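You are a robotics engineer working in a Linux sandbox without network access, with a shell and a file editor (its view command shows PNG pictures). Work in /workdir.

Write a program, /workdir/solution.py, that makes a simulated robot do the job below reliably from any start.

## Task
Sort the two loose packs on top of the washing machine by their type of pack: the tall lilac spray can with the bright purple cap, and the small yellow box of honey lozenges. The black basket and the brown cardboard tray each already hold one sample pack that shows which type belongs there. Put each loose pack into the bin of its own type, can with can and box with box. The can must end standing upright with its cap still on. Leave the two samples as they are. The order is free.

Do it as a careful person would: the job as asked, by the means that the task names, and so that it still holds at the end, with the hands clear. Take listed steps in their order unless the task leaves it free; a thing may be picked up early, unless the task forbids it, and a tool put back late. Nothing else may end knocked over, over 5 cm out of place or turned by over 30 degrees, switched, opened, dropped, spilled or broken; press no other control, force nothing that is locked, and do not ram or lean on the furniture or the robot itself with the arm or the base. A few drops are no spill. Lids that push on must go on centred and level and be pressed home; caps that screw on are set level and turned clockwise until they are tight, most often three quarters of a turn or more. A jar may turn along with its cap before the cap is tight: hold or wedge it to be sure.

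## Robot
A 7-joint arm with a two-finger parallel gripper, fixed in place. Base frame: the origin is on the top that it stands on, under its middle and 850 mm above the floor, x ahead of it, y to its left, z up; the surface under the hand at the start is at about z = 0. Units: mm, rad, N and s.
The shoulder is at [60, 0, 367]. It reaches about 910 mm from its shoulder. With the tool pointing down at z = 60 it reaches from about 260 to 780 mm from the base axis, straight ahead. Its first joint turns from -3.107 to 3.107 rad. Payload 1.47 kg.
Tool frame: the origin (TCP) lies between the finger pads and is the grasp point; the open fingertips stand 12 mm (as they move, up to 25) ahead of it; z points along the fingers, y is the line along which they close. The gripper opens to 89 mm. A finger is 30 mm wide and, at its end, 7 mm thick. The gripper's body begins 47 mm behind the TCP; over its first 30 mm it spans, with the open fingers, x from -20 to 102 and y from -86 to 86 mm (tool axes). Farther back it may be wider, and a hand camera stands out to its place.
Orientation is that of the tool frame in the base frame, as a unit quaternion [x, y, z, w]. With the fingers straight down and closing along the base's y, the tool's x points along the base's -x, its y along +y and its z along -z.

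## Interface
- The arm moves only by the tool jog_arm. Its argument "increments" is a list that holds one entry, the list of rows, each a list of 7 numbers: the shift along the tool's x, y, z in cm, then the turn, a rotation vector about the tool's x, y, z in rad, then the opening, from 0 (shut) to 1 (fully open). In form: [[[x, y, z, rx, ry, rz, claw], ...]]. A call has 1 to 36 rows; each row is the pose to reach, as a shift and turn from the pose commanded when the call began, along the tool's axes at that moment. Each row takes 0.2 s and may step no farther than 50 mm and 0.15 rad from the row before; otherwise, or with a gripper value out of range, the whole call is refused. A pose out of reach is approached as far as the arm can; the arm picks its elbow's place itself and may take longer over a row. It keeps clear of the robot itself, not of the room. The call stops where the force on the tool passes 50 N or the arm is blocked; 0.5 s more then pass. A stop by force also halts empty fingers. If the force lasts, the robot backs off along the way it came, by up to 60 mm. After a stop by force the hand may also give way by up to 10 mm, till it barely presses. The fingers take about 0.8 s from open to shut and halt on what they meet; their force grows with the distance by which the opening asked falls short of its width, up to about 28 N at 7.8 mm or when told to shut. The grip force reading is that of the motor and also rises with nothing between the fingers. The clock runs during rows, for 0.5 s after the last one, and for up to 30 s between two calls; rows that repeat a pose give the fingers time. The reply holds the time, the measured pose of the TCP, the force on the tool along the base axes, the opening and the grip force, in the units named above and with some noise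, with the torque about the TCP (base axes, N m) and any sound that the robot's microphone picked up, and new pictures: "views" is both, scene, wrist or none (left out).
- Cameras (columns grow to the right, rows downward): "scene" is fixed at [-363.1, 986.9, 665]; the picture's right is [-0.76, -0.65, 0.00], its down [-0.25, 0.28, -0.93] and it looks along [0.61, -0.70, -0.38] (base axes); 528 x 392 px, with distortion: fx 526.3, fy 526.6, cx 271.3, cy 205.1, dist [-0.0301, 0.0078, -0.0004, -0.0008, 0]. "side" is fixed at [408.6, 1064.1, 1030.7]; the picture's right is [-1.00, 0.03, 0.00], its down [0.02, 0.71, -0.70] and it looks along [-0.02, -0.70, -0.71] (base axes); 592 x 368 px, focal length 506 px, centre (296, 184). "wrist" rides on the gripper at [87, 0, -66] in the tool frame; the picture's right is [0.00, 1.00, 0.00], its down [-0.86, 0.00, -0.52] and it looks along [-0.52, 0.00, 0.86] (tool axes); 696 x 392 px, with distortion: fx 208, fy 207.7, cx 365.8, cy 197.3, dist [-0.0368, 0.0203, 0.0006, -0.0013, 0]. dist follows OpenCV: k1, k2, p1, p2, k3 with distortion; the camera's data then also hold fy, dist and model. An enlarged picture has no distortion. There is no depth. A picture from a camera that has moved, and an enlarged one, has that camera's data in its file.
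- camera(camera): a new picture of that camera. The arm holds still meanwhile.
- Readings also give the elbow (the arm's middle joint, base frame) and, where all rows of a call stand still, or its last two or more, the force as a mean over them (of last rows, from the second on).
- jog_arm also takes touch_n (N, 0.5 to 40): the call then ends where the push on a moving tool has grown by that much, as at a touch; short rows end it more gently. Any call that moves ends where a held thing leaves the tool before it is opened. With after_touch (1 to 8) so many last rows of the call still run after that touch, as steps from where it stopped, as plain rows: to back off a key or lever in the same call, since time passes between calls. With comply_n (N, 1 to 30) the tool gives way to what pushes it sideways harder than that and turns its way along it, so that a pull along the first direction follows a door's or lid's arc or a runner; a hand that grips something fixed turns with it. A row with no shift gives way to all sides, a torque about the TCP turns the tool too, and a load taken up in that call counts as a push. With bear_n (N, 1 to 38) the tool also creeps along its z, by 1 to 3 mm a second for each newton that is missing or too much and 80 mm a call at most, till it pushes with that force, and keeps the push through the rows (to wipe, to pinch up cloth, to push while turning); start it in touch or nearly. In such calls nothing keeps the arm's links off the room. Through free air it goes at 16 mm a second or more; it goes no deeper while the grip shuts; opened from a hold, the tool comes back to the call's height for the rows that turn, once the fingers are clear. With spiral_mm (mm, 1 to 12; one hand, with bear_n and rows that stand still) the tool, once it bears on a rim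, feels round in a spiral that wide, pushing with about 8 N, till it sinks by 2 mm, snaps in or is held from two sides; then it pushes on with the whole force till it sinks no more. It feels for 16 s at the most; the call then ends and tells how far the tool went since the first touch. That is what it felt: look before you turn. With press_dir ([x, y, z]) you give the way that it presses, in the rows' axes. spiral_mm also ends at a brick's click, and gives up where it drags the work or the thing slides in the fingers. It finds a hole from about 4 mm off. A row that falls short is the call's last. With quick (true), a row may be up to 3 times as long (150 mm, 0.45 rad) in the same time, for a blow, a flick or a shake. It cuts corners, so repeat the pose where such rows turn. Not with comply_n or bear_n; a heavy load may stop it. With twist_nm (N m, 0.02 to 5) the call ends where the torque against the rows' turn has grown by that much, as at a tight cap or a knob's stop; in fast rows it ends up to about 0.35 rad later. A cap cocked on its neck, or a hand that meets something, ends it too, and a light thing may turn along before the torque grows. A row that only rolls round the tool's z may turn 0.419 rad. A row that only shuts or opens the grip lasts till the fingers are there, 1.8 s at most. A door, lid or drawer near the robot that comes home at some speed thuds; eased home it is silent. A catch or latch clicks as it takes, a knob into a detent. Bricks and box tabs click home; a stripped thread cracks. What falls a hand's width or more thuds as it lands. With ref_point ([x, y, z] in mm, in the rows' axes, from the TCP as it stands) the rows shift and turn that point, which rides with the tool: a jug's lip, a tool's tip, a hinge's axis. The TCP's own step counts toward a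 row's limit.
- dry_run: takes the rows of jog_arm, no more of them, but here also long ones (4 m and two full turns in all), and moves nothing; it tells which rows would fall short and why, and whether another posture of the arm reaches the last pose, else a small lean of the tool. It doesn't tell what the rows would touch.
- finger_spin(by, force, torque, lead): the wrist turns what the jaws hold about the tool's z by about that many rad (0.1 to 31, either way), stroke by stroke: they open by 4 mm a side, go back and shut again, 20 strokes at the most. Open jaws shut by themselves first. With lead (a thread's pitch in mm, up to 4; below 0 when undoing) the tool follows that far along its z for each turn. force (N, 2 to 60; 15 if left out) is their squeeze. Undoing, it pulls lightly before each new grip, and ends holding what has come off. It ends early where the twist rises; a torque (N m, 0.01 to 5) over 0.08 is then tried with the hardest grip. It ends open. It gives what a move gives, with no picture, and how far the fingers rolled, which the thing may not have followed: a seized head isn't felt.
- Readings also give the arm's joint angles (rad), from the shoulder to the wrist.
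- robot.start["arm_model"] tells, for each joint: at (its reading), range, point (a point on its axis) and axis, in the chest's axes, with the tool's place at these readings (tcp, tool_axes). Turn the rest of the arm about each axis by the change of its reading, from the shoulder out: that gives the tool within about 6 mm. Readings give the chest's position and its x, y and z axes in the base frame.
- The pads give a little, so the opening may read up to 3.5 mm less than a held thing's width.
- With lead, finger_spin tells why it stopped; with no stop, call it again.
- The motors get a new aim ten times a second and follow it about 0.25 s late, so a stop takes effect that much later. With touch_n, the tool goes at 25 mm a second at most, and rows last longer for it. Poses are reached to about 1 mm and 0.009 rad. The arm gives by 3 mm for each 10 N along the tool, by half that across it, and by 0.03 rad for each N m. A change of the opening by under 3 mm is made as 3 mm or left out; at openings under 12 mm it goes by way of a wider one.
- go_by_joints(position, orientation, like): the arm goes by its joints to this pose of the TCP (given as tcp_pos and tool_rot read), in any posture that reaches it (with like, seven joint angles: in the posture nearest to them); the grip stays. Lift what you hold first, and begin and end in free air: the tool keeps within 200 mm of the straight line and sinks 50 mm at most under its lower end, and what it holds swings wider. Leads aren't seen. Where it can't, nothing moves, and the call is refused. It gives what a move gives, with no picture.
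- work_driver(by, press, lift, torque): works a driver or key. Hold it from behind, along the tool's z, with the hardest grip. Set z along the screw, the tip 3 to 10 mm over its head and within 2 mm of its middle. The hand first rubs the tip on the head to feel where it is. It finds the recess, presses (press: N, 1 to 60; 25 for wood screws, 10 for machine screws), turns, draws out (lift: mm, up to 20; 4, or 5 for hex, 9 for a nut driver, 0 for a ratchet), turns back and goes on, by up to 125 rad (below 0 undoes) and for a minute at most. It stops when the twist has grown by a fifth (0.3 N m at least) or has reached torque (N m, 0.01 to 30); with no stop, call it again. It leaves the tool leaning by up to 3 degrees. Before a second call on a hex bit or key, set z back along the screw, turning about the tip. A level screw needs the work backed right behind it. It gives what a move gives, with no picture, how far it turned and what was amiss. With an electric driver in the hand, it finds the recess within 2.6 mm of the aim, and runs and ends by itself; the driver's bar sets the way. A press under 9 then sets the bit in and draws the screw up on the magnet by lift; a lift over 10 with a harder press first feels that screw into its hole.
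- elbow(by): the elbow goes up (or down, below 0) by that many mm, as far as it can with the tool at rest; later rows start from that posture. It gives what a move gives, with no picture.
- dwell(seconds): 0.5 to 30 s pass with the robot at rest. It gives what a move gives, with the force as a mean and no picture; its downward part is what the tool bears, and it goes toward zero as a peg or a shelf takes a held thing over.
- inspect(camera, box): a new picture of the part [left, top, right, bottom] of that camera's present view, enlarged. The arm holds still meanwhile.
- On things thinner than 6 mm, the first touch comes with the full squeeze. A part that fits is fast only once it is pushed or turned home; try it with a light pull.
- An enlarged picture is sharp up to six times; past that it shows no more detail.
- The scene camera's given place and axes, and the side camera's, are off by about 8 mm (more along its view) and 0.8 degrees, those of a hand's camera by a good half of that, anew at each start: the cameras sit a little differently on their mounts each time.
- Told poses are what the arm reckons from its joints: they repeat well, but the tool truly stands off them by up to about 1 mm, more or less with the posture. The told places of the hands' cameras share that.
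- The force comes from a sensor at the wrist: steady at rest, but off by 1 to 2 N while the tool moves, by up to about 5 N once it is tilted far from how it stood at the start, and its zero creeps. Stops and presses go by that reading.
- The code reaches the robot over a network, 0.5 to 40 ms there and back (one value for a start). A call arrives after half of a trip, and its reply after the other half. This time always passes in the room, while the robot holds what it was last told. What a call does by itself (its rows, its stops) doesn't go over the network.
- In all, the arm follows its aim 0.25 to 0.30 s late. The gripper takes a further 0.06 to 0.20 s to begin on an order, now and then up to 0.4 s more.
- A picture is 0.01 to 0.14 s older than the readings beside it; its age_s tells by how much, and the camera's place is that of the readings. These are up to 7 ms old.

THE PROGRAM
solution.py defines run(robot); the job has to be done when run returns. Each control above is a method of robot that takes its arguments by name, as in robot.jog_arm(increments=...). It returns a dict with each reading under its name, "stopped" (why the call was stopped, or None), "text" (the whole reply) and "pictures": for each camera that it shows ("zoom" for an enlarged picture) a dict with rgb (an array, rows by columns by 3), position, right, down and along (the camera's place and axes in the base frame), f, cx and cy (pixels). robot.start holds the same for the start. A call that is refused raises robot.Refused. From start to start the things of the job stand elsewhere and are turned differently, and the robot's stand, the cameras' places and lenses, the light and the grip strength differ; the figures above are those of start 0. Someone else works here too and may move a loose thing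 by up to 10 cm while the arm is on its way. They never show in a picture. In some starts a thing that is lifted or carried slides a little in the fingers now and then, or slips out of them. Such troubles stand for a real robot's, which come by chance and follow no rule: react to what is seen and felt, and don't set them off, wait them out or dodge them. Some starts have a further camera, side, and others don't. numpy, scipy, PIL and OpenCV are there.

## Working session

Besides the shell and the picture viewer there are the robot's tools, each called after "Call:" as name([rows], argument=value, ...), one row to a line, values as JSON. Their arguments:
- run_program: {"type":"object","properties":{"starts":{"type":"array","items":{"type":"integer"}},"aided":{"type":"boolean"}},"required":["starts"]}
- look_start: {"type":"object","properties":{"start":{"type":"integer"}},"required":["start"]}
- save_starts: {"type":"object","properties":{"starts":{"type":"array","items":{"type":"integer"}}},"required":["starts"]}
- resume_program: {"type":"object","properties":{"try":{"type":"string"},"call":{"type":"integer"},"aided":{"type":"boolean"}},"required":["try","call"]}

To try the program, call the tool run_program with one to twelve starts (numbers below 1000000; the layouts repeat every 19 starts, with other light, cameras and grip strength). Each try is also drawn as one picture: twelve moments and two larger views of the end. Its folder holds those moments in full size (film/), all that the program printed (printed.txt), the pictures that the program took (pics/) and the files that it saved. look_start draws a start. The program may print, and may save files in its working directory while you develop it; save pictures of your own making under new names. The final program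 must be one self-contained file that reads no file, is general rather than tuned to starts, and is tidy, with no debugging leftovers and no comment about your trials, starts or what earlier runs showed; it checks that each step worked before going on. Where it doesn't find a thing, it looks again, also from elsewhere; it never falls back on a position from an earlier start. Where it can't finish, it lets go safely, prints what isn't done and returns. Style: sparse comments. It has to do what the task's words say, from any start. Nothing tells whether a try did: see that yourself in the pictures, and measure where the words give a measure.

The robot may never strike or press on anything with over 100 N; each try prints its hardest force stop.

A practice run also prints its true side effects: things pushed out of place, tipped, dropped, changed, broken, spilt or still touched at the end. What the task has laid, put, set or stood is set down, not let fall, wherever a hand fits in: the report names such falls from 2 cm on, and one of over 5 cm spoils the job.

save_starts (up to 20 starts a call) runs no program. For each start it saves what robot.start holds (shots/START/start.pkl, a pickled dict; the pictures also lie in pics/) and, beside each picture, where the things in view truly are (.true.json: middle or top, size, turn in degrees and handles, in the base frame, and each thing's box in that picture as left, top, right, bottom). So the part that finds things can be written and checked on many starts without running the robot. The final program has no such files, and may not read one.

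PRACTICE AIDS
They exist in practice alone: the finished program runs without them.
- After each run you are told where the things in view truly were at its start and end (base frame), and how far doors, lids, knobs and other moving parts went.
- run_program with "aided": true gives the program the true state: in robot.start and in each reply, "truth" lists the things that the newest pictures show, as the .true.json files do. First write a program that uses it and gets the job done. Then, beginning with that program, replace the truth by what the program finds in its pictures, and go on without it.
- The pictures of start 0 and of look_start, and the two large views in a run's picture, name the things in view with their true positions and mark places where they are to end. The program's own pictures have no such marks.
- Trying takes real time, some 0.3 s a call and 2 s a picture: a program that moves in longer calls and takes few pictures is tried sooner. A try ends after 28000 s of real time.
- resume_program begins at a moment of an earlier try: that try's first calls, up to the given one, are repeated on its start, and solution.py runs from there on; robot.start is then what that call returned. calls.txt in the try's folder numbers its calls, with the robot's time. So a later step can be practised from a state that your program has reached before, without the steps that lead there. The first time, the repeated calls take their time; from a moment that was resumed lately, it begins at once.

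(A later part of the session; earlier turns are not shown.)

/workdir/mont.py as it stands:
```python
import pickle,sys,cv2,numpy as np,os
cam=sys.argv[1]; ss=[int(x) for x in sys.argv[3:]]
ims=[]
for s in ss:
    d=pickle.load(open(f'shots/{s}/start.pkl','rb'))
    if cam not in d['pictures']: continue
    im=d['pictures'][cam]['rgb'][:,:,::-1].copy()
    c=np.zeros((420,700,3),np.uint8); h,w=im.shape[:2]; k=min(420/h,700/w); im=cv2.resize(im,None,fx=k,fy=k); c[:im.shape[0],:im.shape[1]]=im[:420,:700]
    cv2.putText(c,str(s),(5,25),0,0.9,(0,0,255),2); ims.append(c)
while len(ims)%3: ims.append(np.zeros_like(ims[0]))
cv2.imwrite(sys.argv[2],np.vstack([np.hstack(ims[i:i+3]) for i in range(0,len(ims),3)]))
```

View /workdir/m1.png

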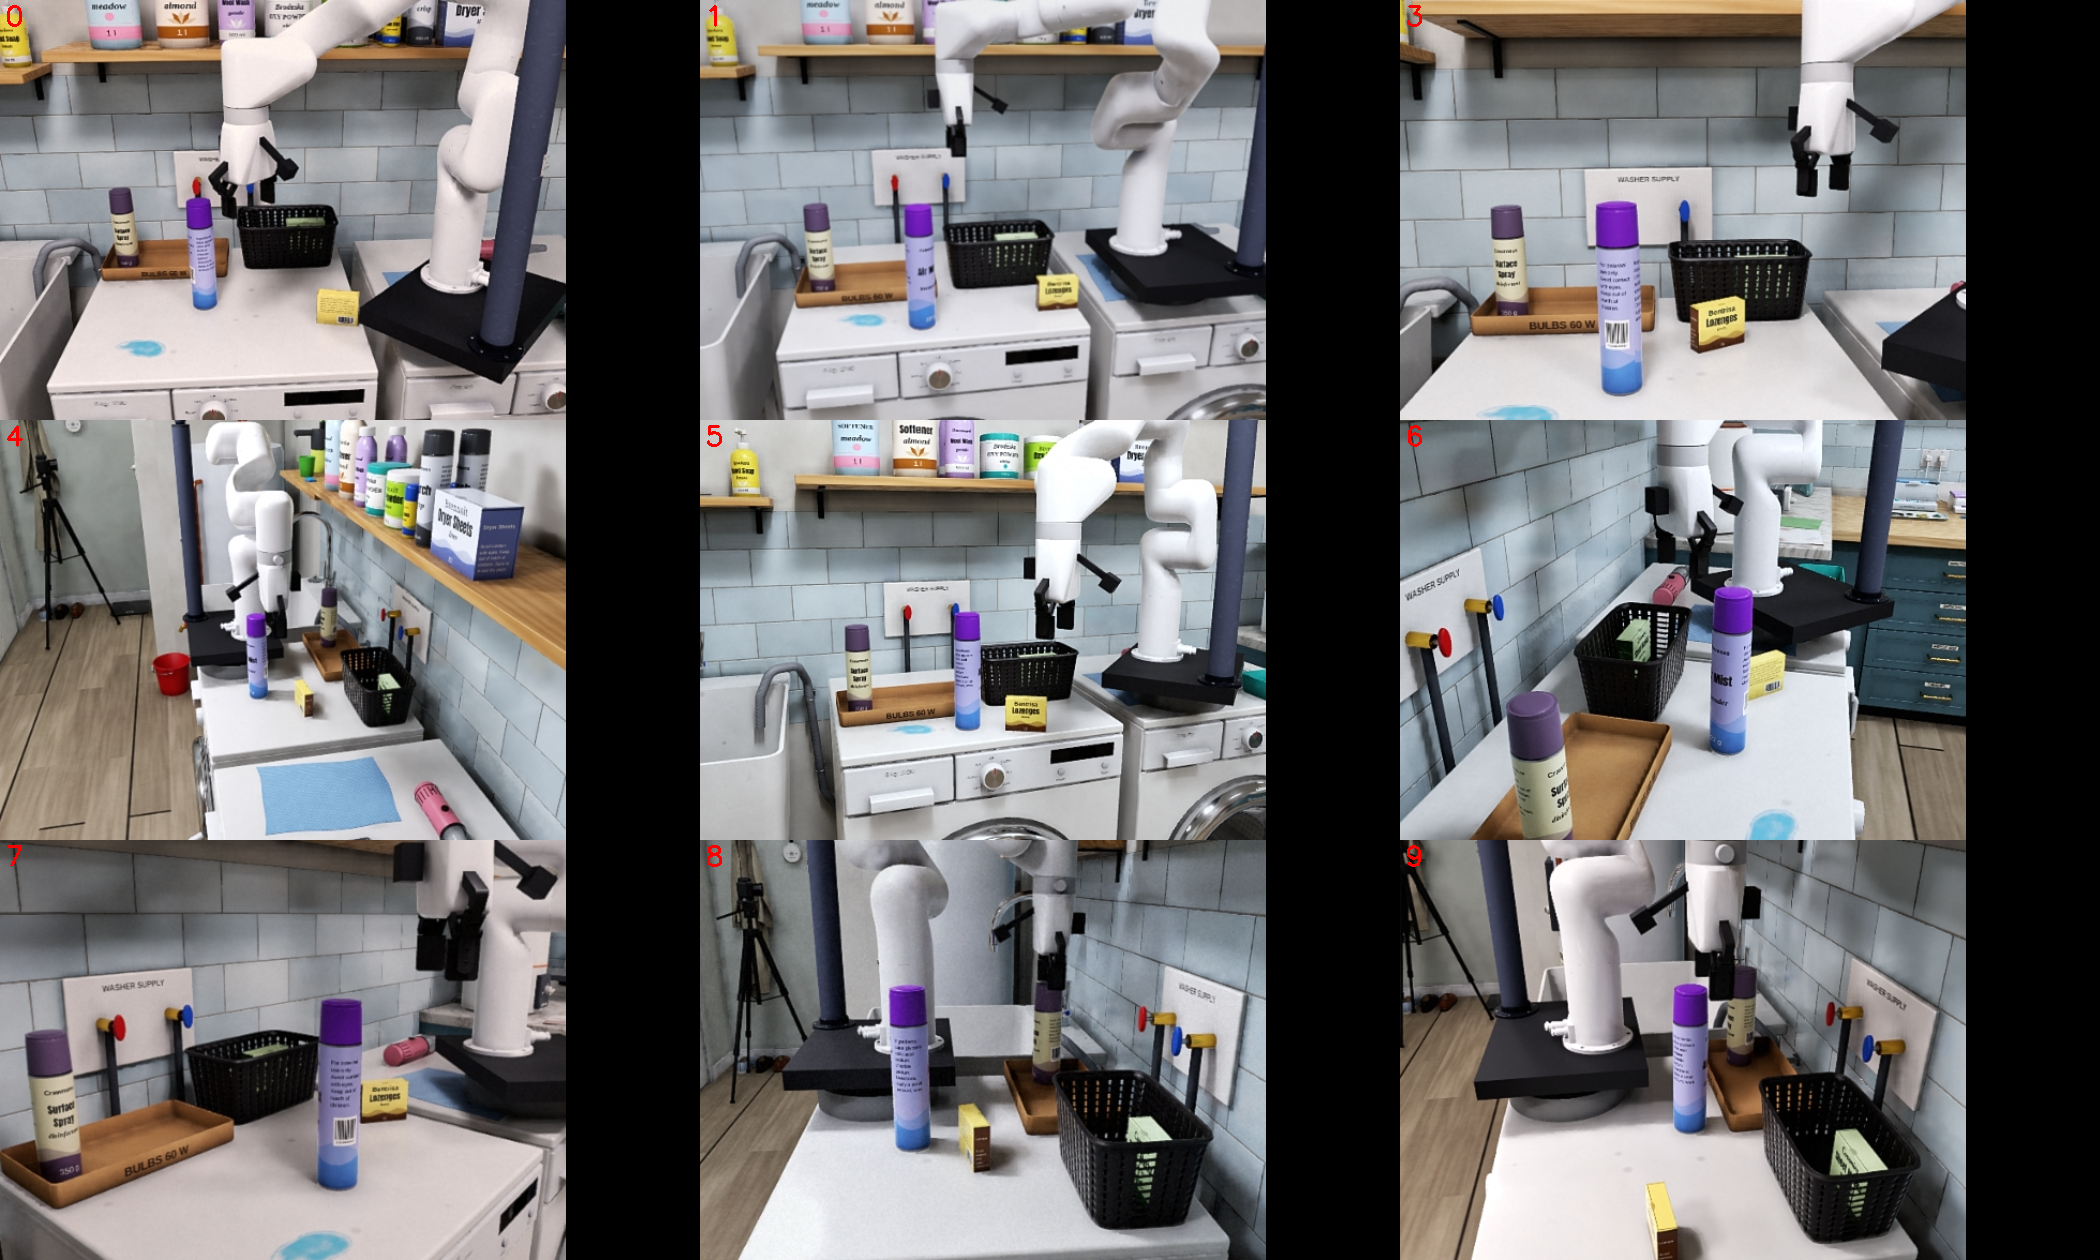

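View /workdir/m2.png

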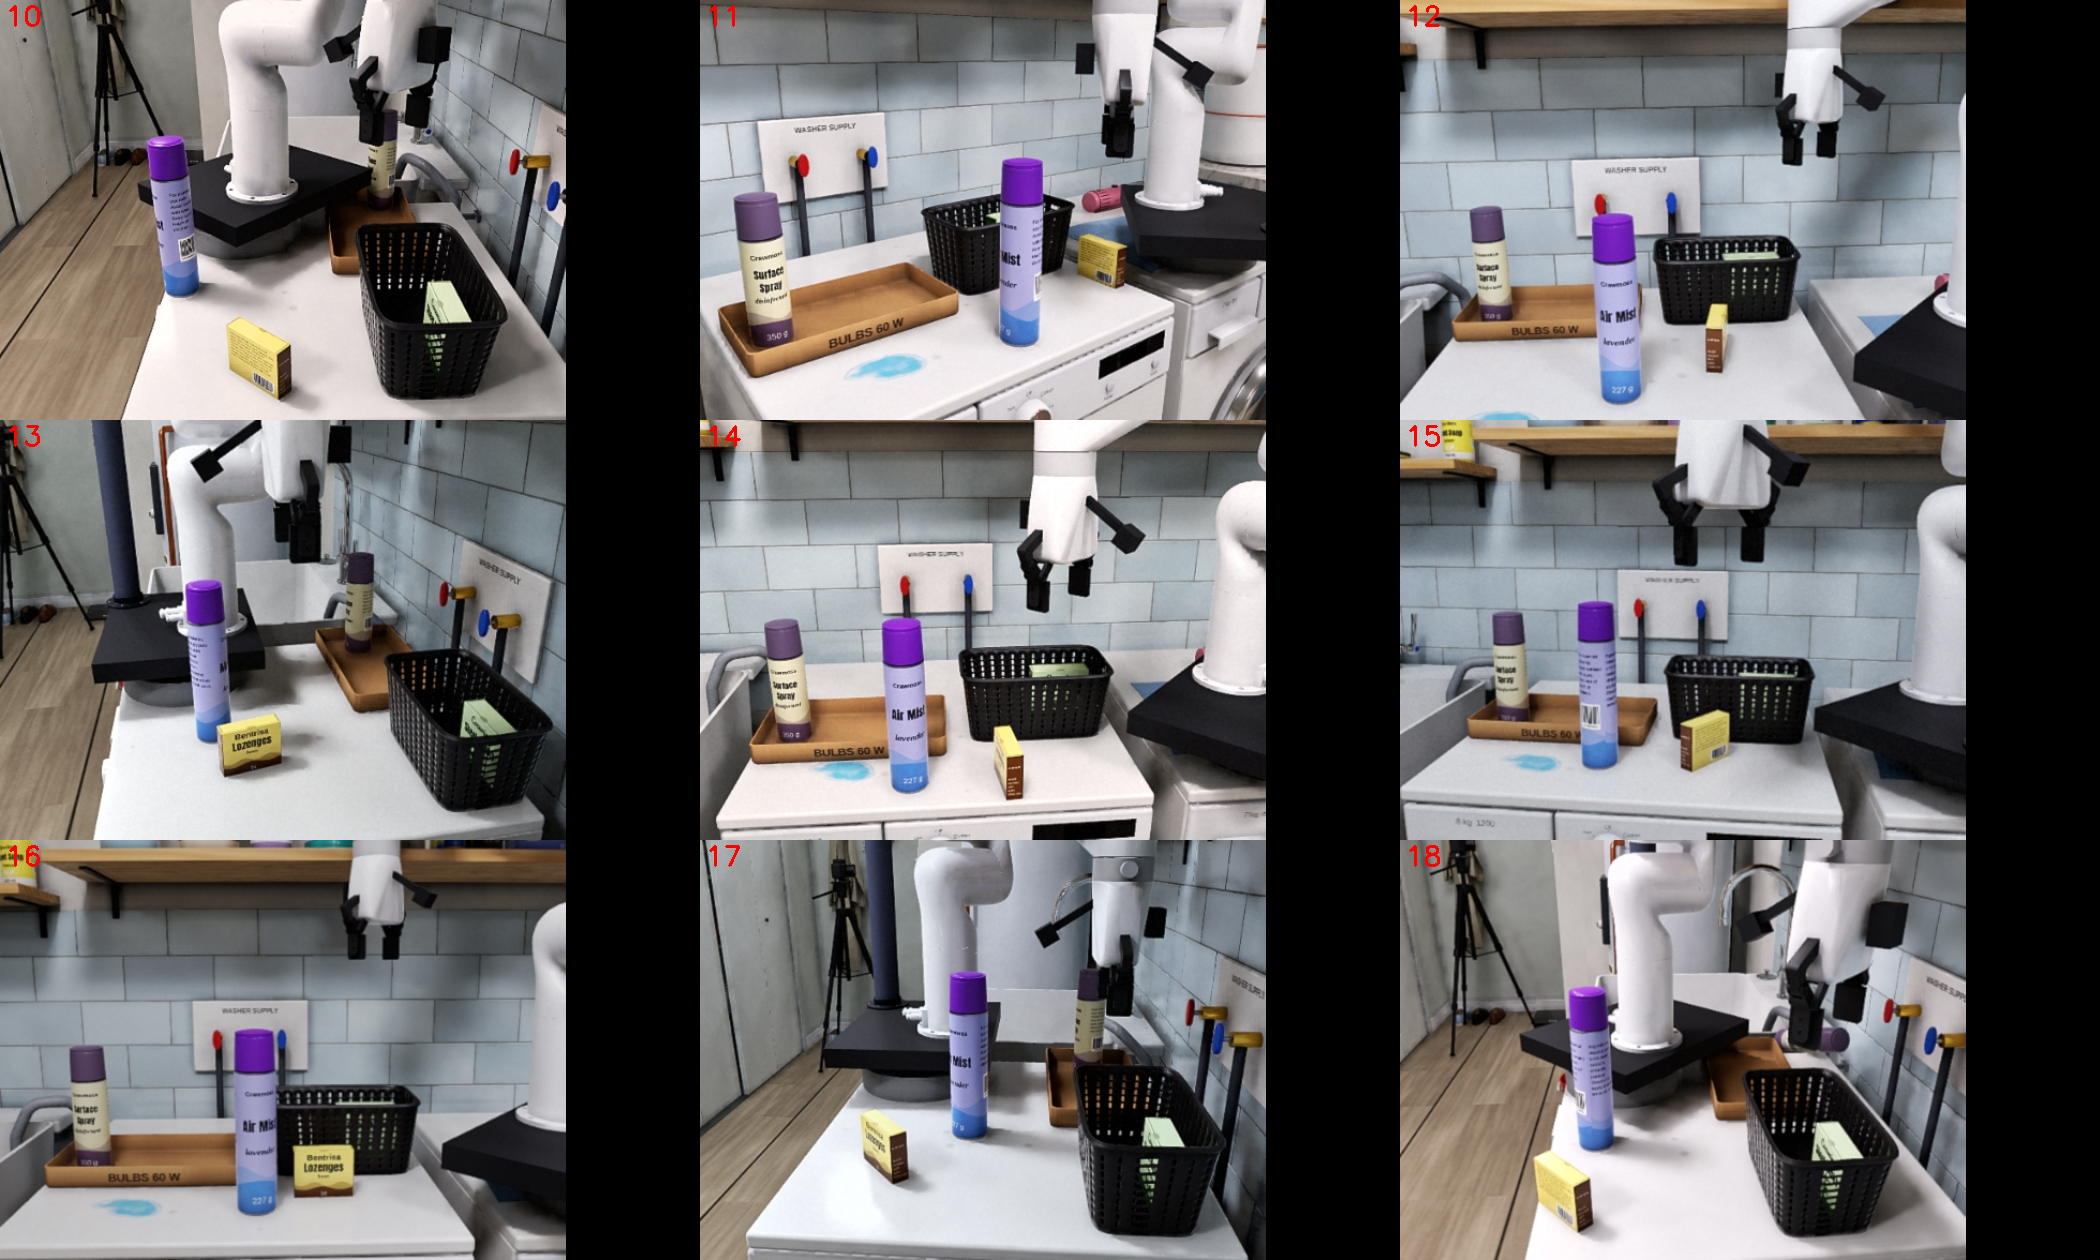

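View /workdir/m3.png

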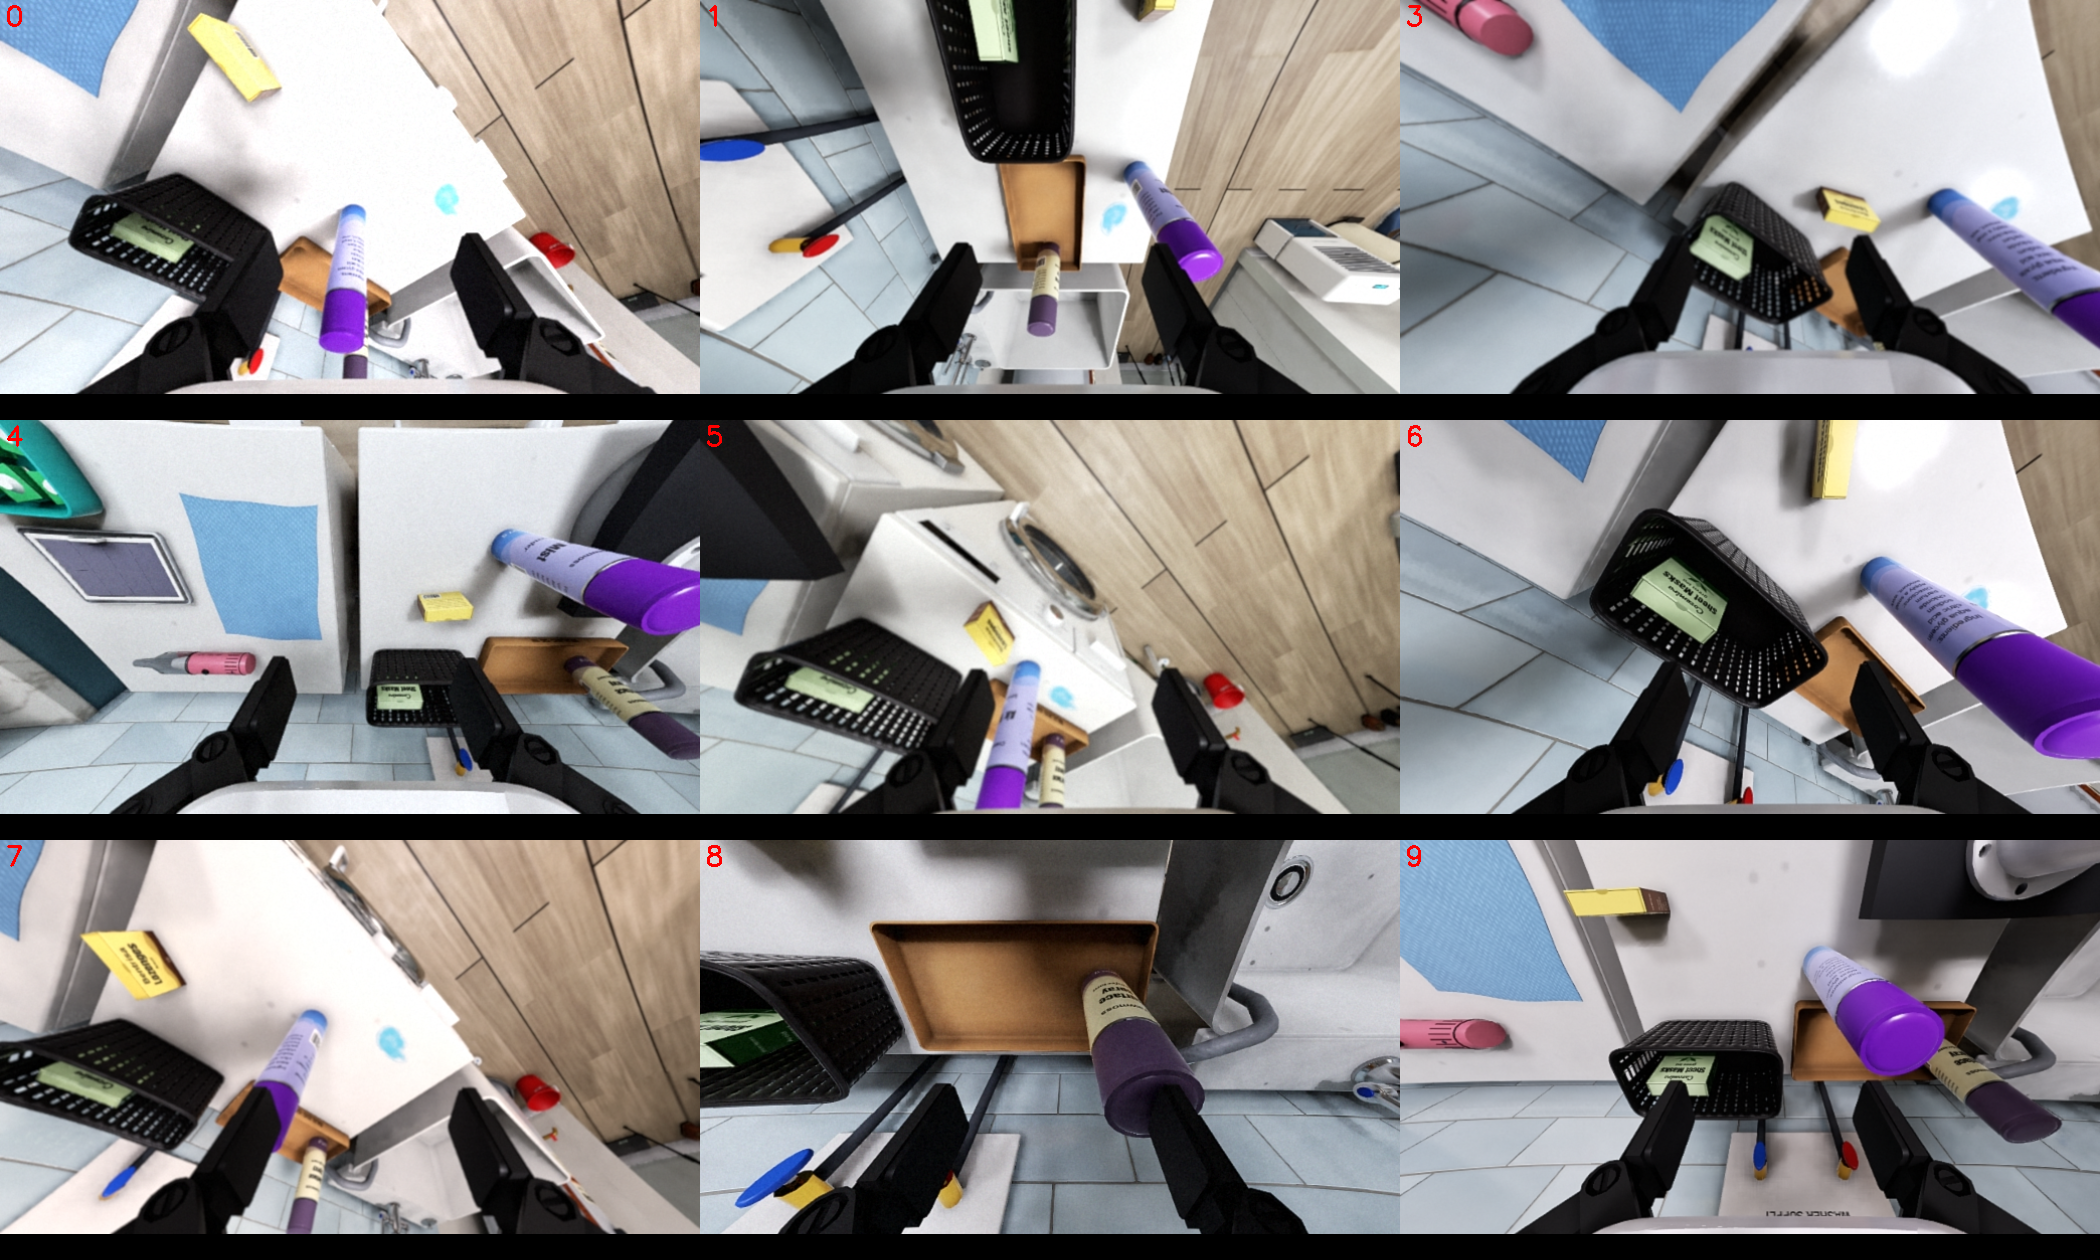

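View /workdir/m4.png

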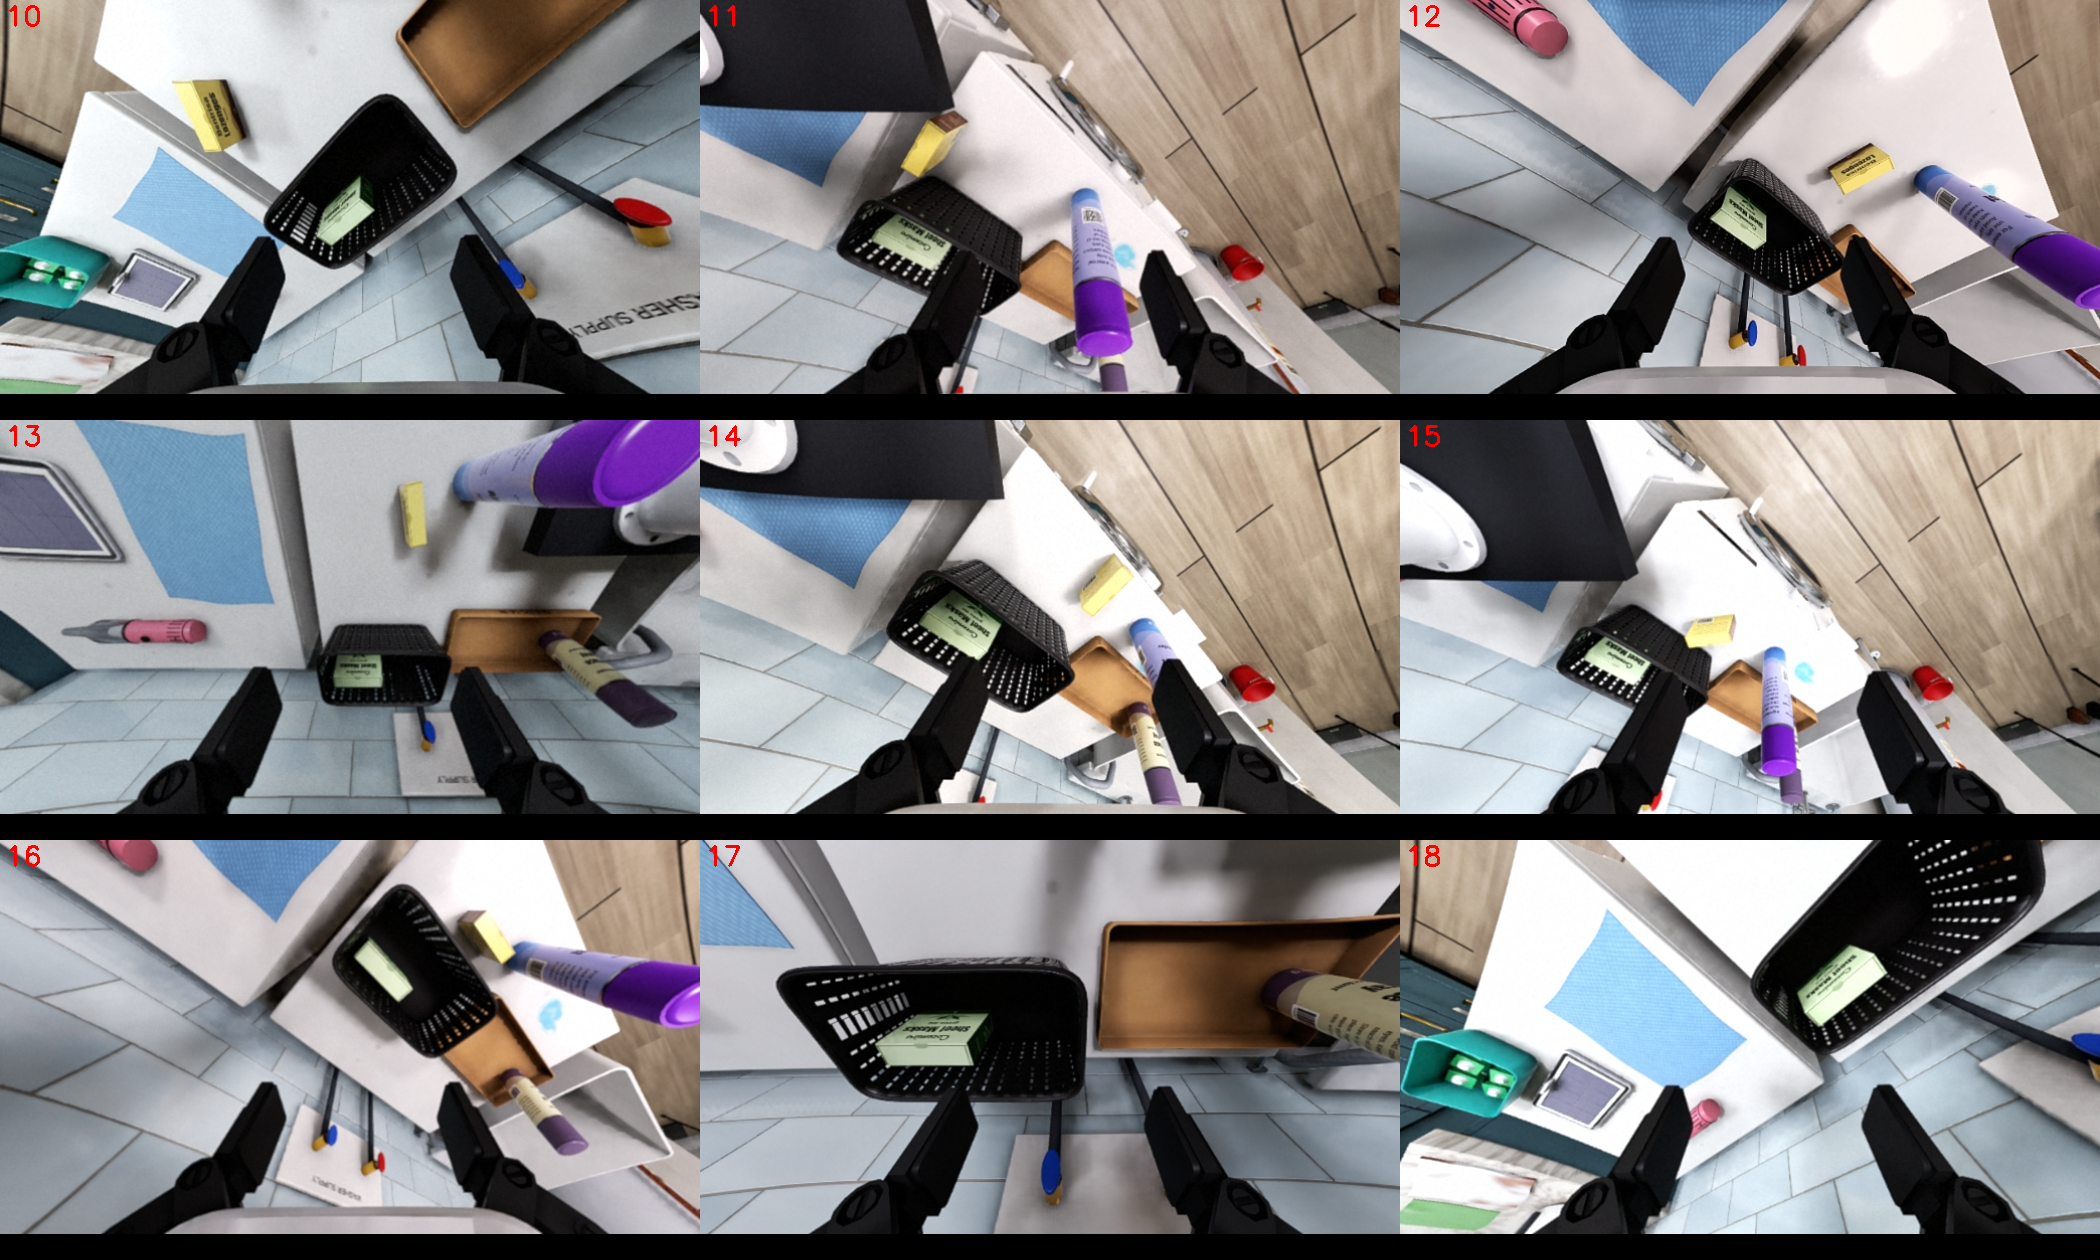

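```bash
cd /workdir; python3 mont.py side m5.png 1 4 8 9 10 13 17 18 6
```

```text
(no output)
```

View /workdir/m5.png

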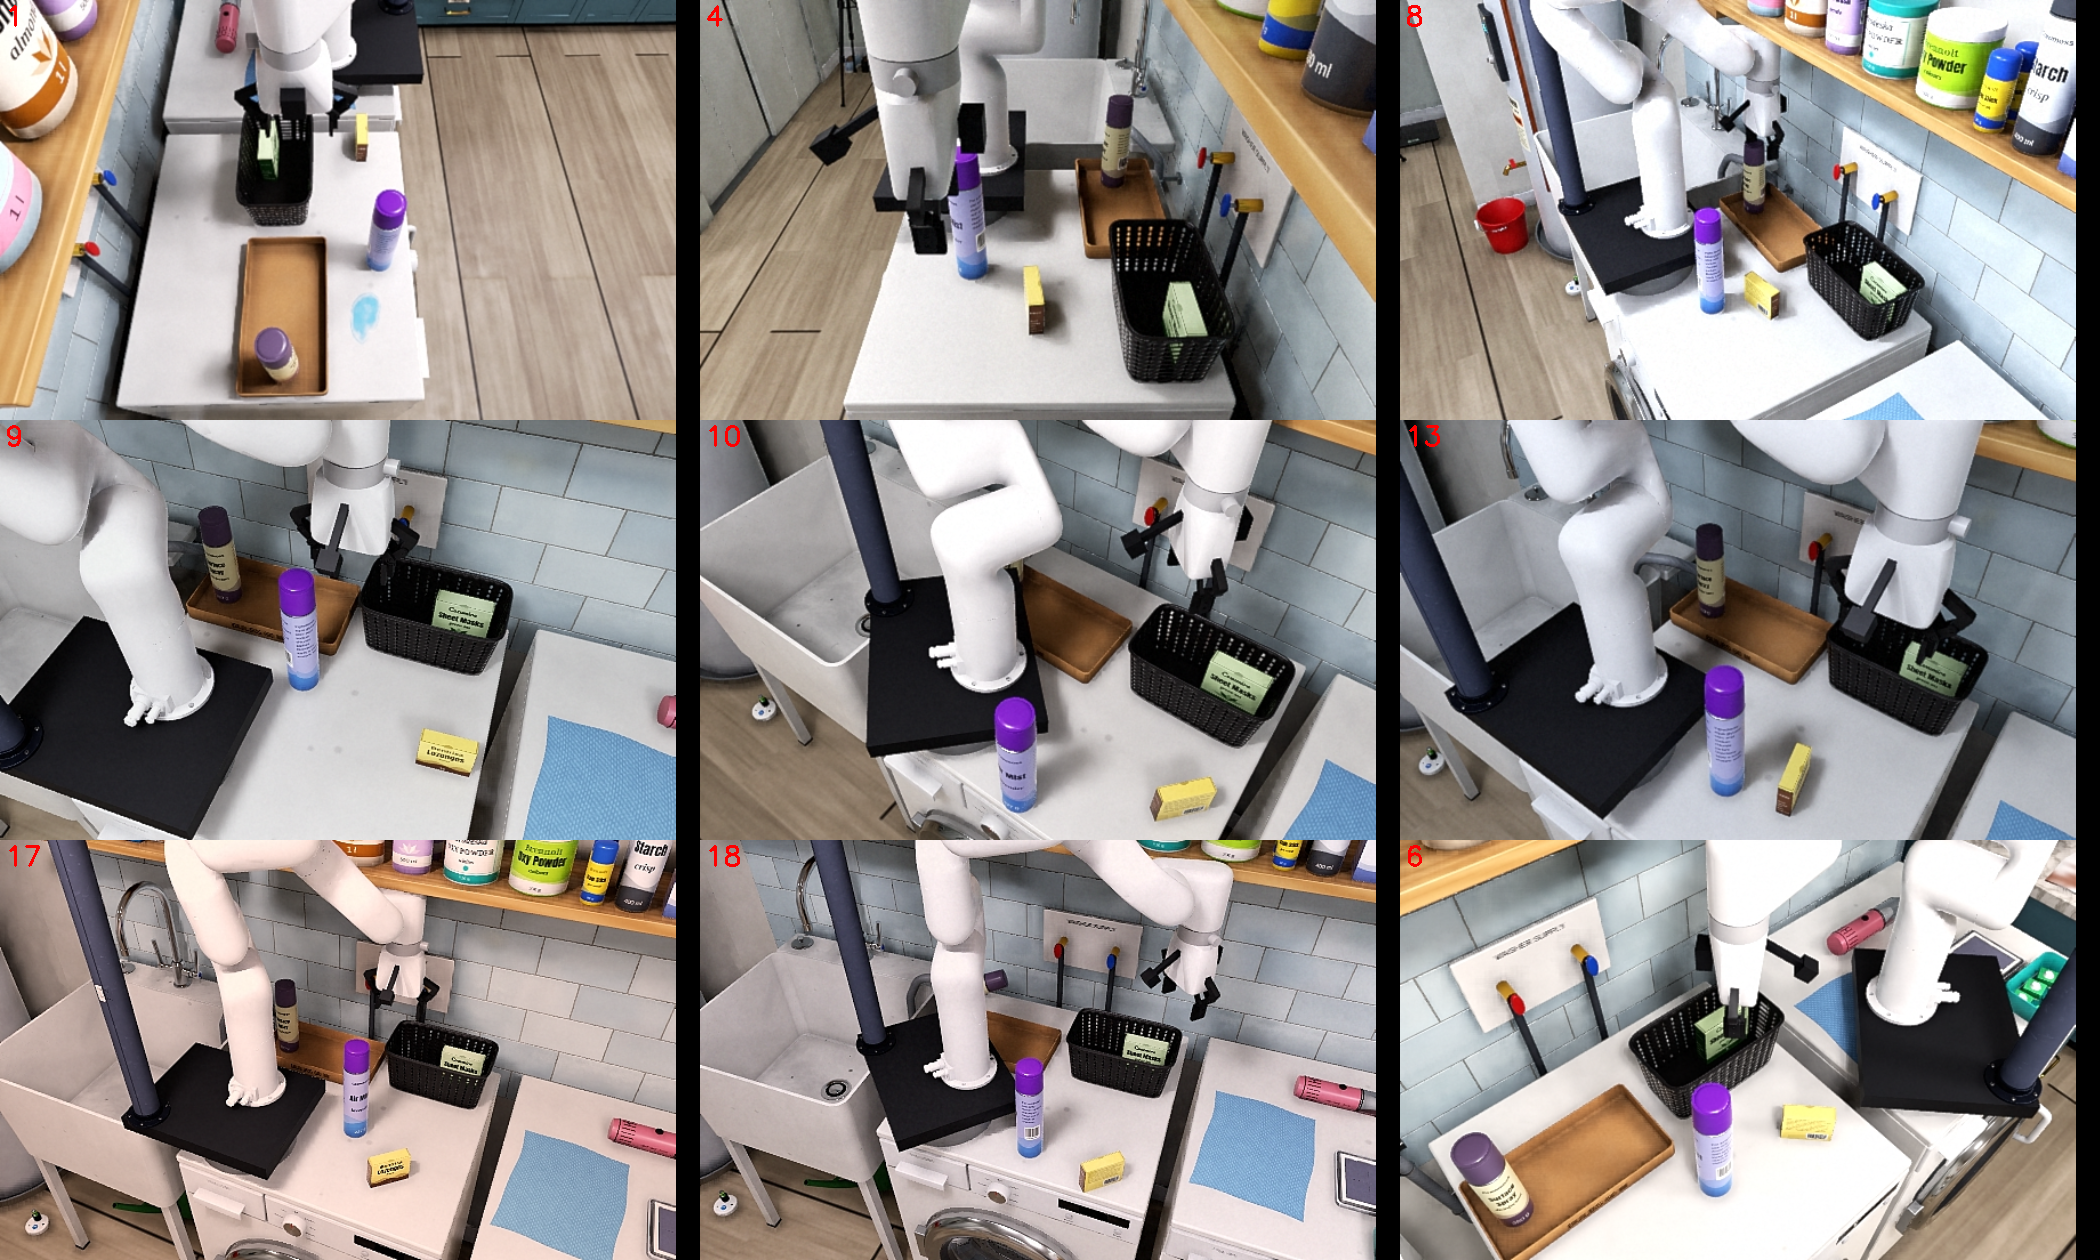

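Call:
save_starts(starts=[19,20,21,22,23,24,25,26,27,28,29,30,31,32,33,34,35,36,37,40])

```text
shots/19: start.pkl, pics/000_scene.true.json, pics/000_wrist.true.json, pics/000_side.true.json
shots/20: start.pkl, pics/000_scene.true.json, pics/000_wrist.true.json, pics/000_side.true.json
start 21: the simulator could not run this start; take another
shots/22: start.pkl, pics/000_scene.true.json, pics/000_wrist.true.json, pics/000_side.true.json
shots/23: start.pkl, pics/000_scene.true.json, pics/000_wrist.true.json, pics/000_side.true.json
shots/24: start.pkl, pics/000_scene.true.json, pics/000_wrist.true.json, pics/000_side.true.json
shots/25: start.pkl, pics/000_scene.true.json, pics/000_wrist.true.json, pics/000_side.true.json
shots/26: start.pkl, pics/000_scene.true.json, pics/000_wrist.true.json, pics/000_side.true.json
shots/27: start.pkl, pics/000_scene.true.json, pics/000_wrist.true.json, pics/000_side.true.json
shots/28: start.pkl, pics/000_scene.true.json, pics/000_wrist.true.json, pics/000_side.true.json
shots/29: start.pkl, pics/000_scene.true.json, pics/000_wrist.true.json, pics/000_side.true.json
shots/30: start.pkl, pics/000_scene.true.json, pics/000_wrist.true.json, pics/000_side.true.json
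shots/31: start.pkl, pics/000_scene.true.json, pics/000_wrist.true.json, pics/000_side.true.json
shots/32: start.pkl, pics/000_scene.true.json, pics/000_wrist.true.json, pics/000_side.true.json
shots/33: start.pkl, pics/000_scene.true.json, pics/000_wrist.true.json, pics/000_side.true.json
shots/34: start.pkl, pics/000_scene.true.json, pics/000_wrist.true.json, pics/000_side.true.json
shots/35: start.pkl, pics/000_scene.true.json, pics/000_wrist.true.json, pics/000_side.true.json
shots/36: start.pkl, pics/000_scene.true.json, pics/000_wrist.true.json, pics/000_side.true.json
start 37: the simulator could not run this start; take another
start 40: the simulator could not run this start; take another
```

```bash
cd /workdir; cat > summ2.py <<'E'
import pickle,json,glob,os,sys
import numpy as np
def truth(s):
    T={}
    for f in glob.glob(f'shots/{s}/pics/*.true.json'):
        for t in json.load(open(f))['things']: T[t['name']]=t
    return T
if __name__=='__main__':
  for s in sorted((int(x) for x in os.listdir('shots')),key=lambda s:(s%19,s)):
    if not os.path.exists(f'shots/{s}/start.pkl'): continue
    d=pickle.load(open(f'shots/{s}/start.pkl','rb')); T=truth(s)
    g=lambda n:(lambda t:'-' if t is None else '%d,%d/%d'%(*t.get('centre',t.get('top'))[:2],t.get('yaw',0)))(T.get(n))
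    print(s%19,s,'tcp',np.round(d['tcp_pos']).astype(int),'side' in d['pictures'],'can',g('air freshener can'),'box',g('lozenge box'),'bask',g('toiletry basket'),'tray',g('bulb tray'),'sc',np.round(d['pictures']['scene']['position']).astype(int))
E
python3 summ2.py
```

```text
0 0 tcp [321 315 291] True can 497,288/24 box 233,153/32 bask 513,-4/-135 tray 711,222/-135 sc [-363  987  665]
0 19 tcp [ 295 -125  220] True can 497,288/24 box 233,153/32 bask 513,-4/-135 tray 711,222/-135 sc [-241  720  370]
1 1 tcp [461 -47 328] True can 550,95/-137 box 266,70/179 bask 360,-111/180 tray 660,-91/180 sc [ 594 1131  543]
1 20 tcp [338 214 262] True can 550,95/-137 box 266,70/179 bask 360,-111/180 tray 660,-91/180 sc [-105  702  382]
3 3 tcp [319  32 247] True can 431,347/88 box 424,158/-107 bask 501,8/-135 tray 699,234/-135 sc [-104  790  341]
3 22 tcp [321 -10 350] True can 431,347/88 box 424,158/-107 bask 501,8/-135 tray 699,234/-135 sc [-121 1213  350]
4 4 tcp [  56 -460  318] True can 46,-215/-65 box 155,-319/96 bask 350,-340/-90 tray 330,-40/-90 sc [ -148 -1619   810]
4 23 tcp [ 126 -503  334] True can 46,-215/-65 box 155,-319/96 bask 350,-340/-90 tray 330,-40/-90 sc [ -52 -973  428]
5 5 tcp [148 492 252] True can 370,407/-40 box 254,366/-159 bask 353,156/-135 tray 551,383/-135 sc [-182 1387  435]
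5 24 tcp [469 256 282] True can 370,407/-40 box 254,366/-159 bask 353,156/-135 tray 551,383/-135 sc [-230  829  412]
6 6 tcp [344 169 240] True can 364,335/95 box 221,233/0 bask 397,113/-135 tray 595,339/-135 sc [792 903 479]
6 25 tcp [229 461 267] True can 364,335/95 box 221,233/0 bask 397,113/-135 tray 595,339/-135 sc [-384  582  498]
7 7 tcp [321 426 297] True can 413,324/61 box 301,93/-169 bask - tray 713,220/-135 sc [ 526 1016  352]
7 26 tcp [ 290 -134  219] True can 413,324/61 box 301,93/-169 bask 515,-6/-135 tray 713,220/-135 sc [ 257 1000  320]
8 8 tcp [320  12 220] True can 69,-201/127 box 159,-256/101 bask 347,-340/-90 tray 327,-40/-90 sc [ 105 -992  382]
8 27 tcp [ 218 -234  284] True can 69,-201/127 box 159,-256/101 bask 347,-340/-90 tray 327,-40/-90 sc [ 149 -990  396]
9 9 tcp [ 220 -234  284] True can 203,-154/91 box 121,-421/-87 bask 364,-340/-90 tray 344,-40/-90 sc [  68 -934  516]
9 28 tcp [319 -25 220] True can 203,-154/91 box 121,-421/-87 bask 364,-340/-90 tray 344,-40/-90 sc [-170 -911  376]
10 10 tcp [354 -44 285] True can 81,-198/-36 box 322,-257/-177 bask 419,-61/-45 tray 186,155/-47 sc [ 731 -610  481]
10 29 tcp [309  86 220] True can 81,-198/-36 box 322,-257/-177 bask 419,-61/-45 tray 186,155/-47 sc [ 837 -488  454]
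11 11 tcp [194 344 266] True can 310,380/129 box 190,159/-43 bask 366,144/-135 tray 563,370/-135 sc [ 254 1091  384]
11 30 tcp [448 291 341] True can 310,380/129 box 190,159/-43 bask 366,144/-135 tray 564,370/-135 sc [  50 1039  396]
12 12 tcp [320  23 296] True can 407,337/-126 box 373,179/-56 bask 479,30/-135 tray 677,257/-135 sc [-116  774  411]
12 31 tcp [334 298 316] True can 407,337/-126 box 373,179/-56 bask 479,30/-135 tray 677,257/-135 sc [729 928 461]
13 13 tcp [ 145 -368  336] True can 45,-207/86 box 91,-300/12 bask 376,-340/-90 tray 356,-40/-90 sc [  34 -971  475]
13 32 tcp [314 -66 220] True can 45,-207/86 box 91,-300/12 bask 376,-340/-90 tray 356,-40/-90 sc [   84 -1660   791]
14 14 tcp [214 292 279] True can 362,437/-120 box 254,345/141 bask 336,173/-135 tray 534,400/-135 sc [-152  875  457]
14 33 tcp [409 344 344] True can 362,437/-120 box 254,345/141 bask 336,173/-135 tray 534,400/-135 sc [-448  431  386]
15 15 tcp [118 421 326] True can 365,434/79 box 269,307/98 bask 336,173/-135 tray 534,400/-135 sc [-331  838  365]
15 34 tcp [320 -13 220] True can 365,434/79 box 269,307/98 bask 336,173/-135 tray 534,400/-135 sc [-170  878  307]
16 16 tcp [356  62 348] True can 335,358/-115 box 298,262/-133 bask 364,145/-135 tray 562,371/-135 sc [-195  841  331]
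16 35 tcp [180 349 305] True can 335,358/-115 box 298,262/-133 bask 364,145/-135 tray 562,371/-135 sc [ 222 1091  318]
17 17 tcp [ 313 -236  220] True can 114,-213/-41 box 12,-328/-49 bask 337,-340/-90 tray 317,-40/-90 sc [ 200 -990  399]
17 36 tcp [ 302 -107  220] True can 114,-213/-41 box 12,-328/-49 bask 337,-340/-90 tray 317,-40/-90 sc [  140 -1312   558]
18 18 tcp [ 469 -170  277] True can 123,-182/-143 box 217,-320/176 bask 416,-65/-45 tray 182,153/-47 sc [ 684 -654  455]
```

```bash
cd /workdir; cat > kin.py <<'E'
import numpy as np
from scipy.spatial.transform import Rotation as Rot
# zero posture, base frame
AX=np.array([[0,0,1],[0,1,0],[0,0,1],[0,-1,0],[0,0,-1],[0,1,0],[0,0,-1]],float)
PT=np.array([[60,0,367],[60,0,367],[60,0,660],[112.5,0,660],[190,0,317.5],[190,0,317.5],[266,0,220.5]],float)
TCP0=np.array([266,0,70.5]); R0=np.diag([-1.,1,-1])
def frames(q):
    R=np.eye(3);t=np.zeros(3);out=[]
    for a,p,x in zip(AX,PT,q):
        r=Rot.from_rotvec(a*x).as_matrix()
        t=R@(p-r@p)+t; R=R@r; out.append((R,t))
    return out
def fk(q):
    R,t=frames(q)[-1]; return R@TCP0+t,R@R0
if __name__=='__main__':
    import pickle,os
    for s in [0,1,3,4,8,10]:
        d=pickle.load(open(f'shots/{s}/start.pkl','rb')); m=d['arm_model']
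        for q in (m['at'],d['joint angles']):
            p,R=fk(q); print(s,np.round(q,3),np.round(p-d['tcp_pos'],1),np.round(Rot.from_matrix(R).as_quat(),3))
        F=frames(m['at']); print(np.round([F[i][0]@AX[i]-m['axis'][i] for i in range(7)],3).ravel().max(), d['elbow'], F[3][0]@PT[3]+F[3][1])
E
python3 kin.py
```

```text
0 [ 0.766 -0.16   0.108  2.321  0.021  0.98  -2.28 ] [-11.4   6.3 749.4] [ 0.732  0.012  0.438 -0.522]
0 [ 0.766 -0.161  0.108  2.321  0.021  0.979 -2.279] [-12.    5.6 750.2] [ 0.731  0.011  0.438 -0.523]
1.532 [60.1, 7.1, 665.0] [ 59.58392483   7.47844601 664.57209165]
1 [-1.63  -0.884  1.176  2.206  0.806  1.433  2.361] [115.5 383.5 369.3] [0.805 0.423 0.334 0.247]
1 [-1.63  -0.883  1.176  2.206  0.806  1.433  2.361] [115.5 383.4 369.7] [0.805 0.423 0.334 0.247]
1.427 [121.0, 210.0, 568.3] [121.01080838 210.4893687  568.43772469]
3 [ 0.782 -0.811 -0.663  2.827 -0.534  1.072 -2.578] [-394.4 -520.6  775.5] [ 0.309 -0.425  0.816 -0.242]
3 [ 0.782 -0.812 -0.663  2.827 -0.534  1.072 -2.578] [-394.8 -521.1  775. ] [ 0.309 -0.425  0.816 -0.242]
1.448 [-48.0, -152.9, 598.9] [ -47.6849875  -152.53260966  598.82535766]
4 [-1.578e+00 -2.200e-02 -2.000e-03  2.091e+00  0.000e+00  1.072e+00
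  1.562e+00] [ -0.9 -90.9 526.6] [ 0.868 -0.    -0.004  0.497]
4 [-1.578e+00 -2.300e-02 -2.000e-03  2.091e+00  0.000e+00  1.072e+00
  1.562e+00] [ -0.9 -90.5 527. ] [ 0.867 -0.    -0.004  0.498]
0.994 [59.8, -46.1, 660.9] [ 59.56378858 -46.0426991  661.08354184]
8 [-0.374 -0.653  0.466  2.892  0.361  0.884  2.913] [-521.7  256.8  917.7] [ 0.248  0.264  0.932 -0.006]
8 [-0.374 -0.653  0.466  2.892  0.361  0.883  2.913] [-522.3  257.   917.5] [ 0.248  0.264  0.932 -0.006]
1.737 [-61.9, 73.0, 628.0] [-62.33911416  73.28802482 628.28003476]
10 [-1.196 -0.938  0.901  2.625  0.716  1.3    2.359] [-117.   620.   571.1] [0.494 0.55  0.573 0.354]
10 [-1.196 -0.937  0.901  2.625  0.716  1.3    2.358] [-117.   619.7  571.3] [0.494 0.55  0.573 0.354]
1.305 [19.1, 216.9, 566.9] [ 18.89926996 216.90900799 566.66587651]
```

```bash
cd /workdir; python3 - <<'E'
import pickle,numpy as np
from scipy.spatial.transform import Rotation as Rot
np.set_printoptions(suppress=True,precision=3)
for s in [0,1,4]:
    d=pickle.load(open(f'shots/{s}/start.pkl','rb')); m=d['arm_model']
    P=np.array(m['point'])+d['chest position'];A=np.array(m['axis']);t=np.array(m['tcp'])+d['chest position'];X=np.array(m['tool_axes']).T
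    for i in range(7):
        r=Rot.from_rotvec(-A[i]/np.linalg.norm(A[i])*m['at'][i]).as_matrix();p=P[i].copy()
        P[i+1:]=(P[i+1:]-p)@r.T+p;A[i+1:]=A[i+1:]@r.T;t=r@(t-p)+p;X=r@X
    print(np.hstack([P,A]),t,X,sep='\n')
E
```

```text
[[  60.       0.2    366.9      0.       0.       1.   ]
 [  60.       0.2    366.9     -0.       1.       0.   ]
 [  60.041    0.21   659.93    -0.       0.       1.   ]
 [ 112.53     0.207  659.923   -0.       1.       0.   ]
 [  35.046    0.168 1002.454   -0.       0.       1.   ]
 [  35.046    0.168 1002.454   -0.       1.       0.   ]
 [ -40.914    0.115 1099.445   -0.      -0.       1.   ]]
[ -41.007    0.111 1249.245]
[[-1.  0. -0.]
 [-0. -1. -0.]
 [-0. -0.  1.]]
[[  60.       0.     367.       0.       0.       1.   ]
 [  60.       0.     367.      -0.       1.       0.   ]
 [  60.09     0.015  660.018    0.       0.       1.   ]
 [ 112.554    0.052  660.046   -0.       1.       0.   ]
 [  35.097    0.084 1002.558    0.      -0.       1.   ]
 [  35.097    0.084 1002.558    0.       1.       0.   ]
 [ -40.955    0.048 1099.485   -0.      -0.       1.   ]]
[ -40.98    -0.018 1249.286]
[[-1.  0. -0.]
 [-0. -1. -0.]
 [-0. -0.  1.]]
[[  59.9      0.1    367.       0.       0.       1.   ]
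 [  59.9      0.1    367.      -0.       1.       0.   ]
 [  59.844    0.051  660.072   -0.       0.       1.   ]
 [ 112.357    0.136  660.017   -0.       1.      -0.   ]
 [  34.863    0.053 1002.566    0.       0.       1.   ]
 [  34.863    0.053 1002.566   -0.       1.       0.   ]
 [ -41.106    0.035 1099.493    0.      -0.       1.   ]]
[ -41.013    0.09  1249.293]
[[-1.  0.  0.]
 [-0. -1. -0.]
 [ 0. -0.  1.]]
```

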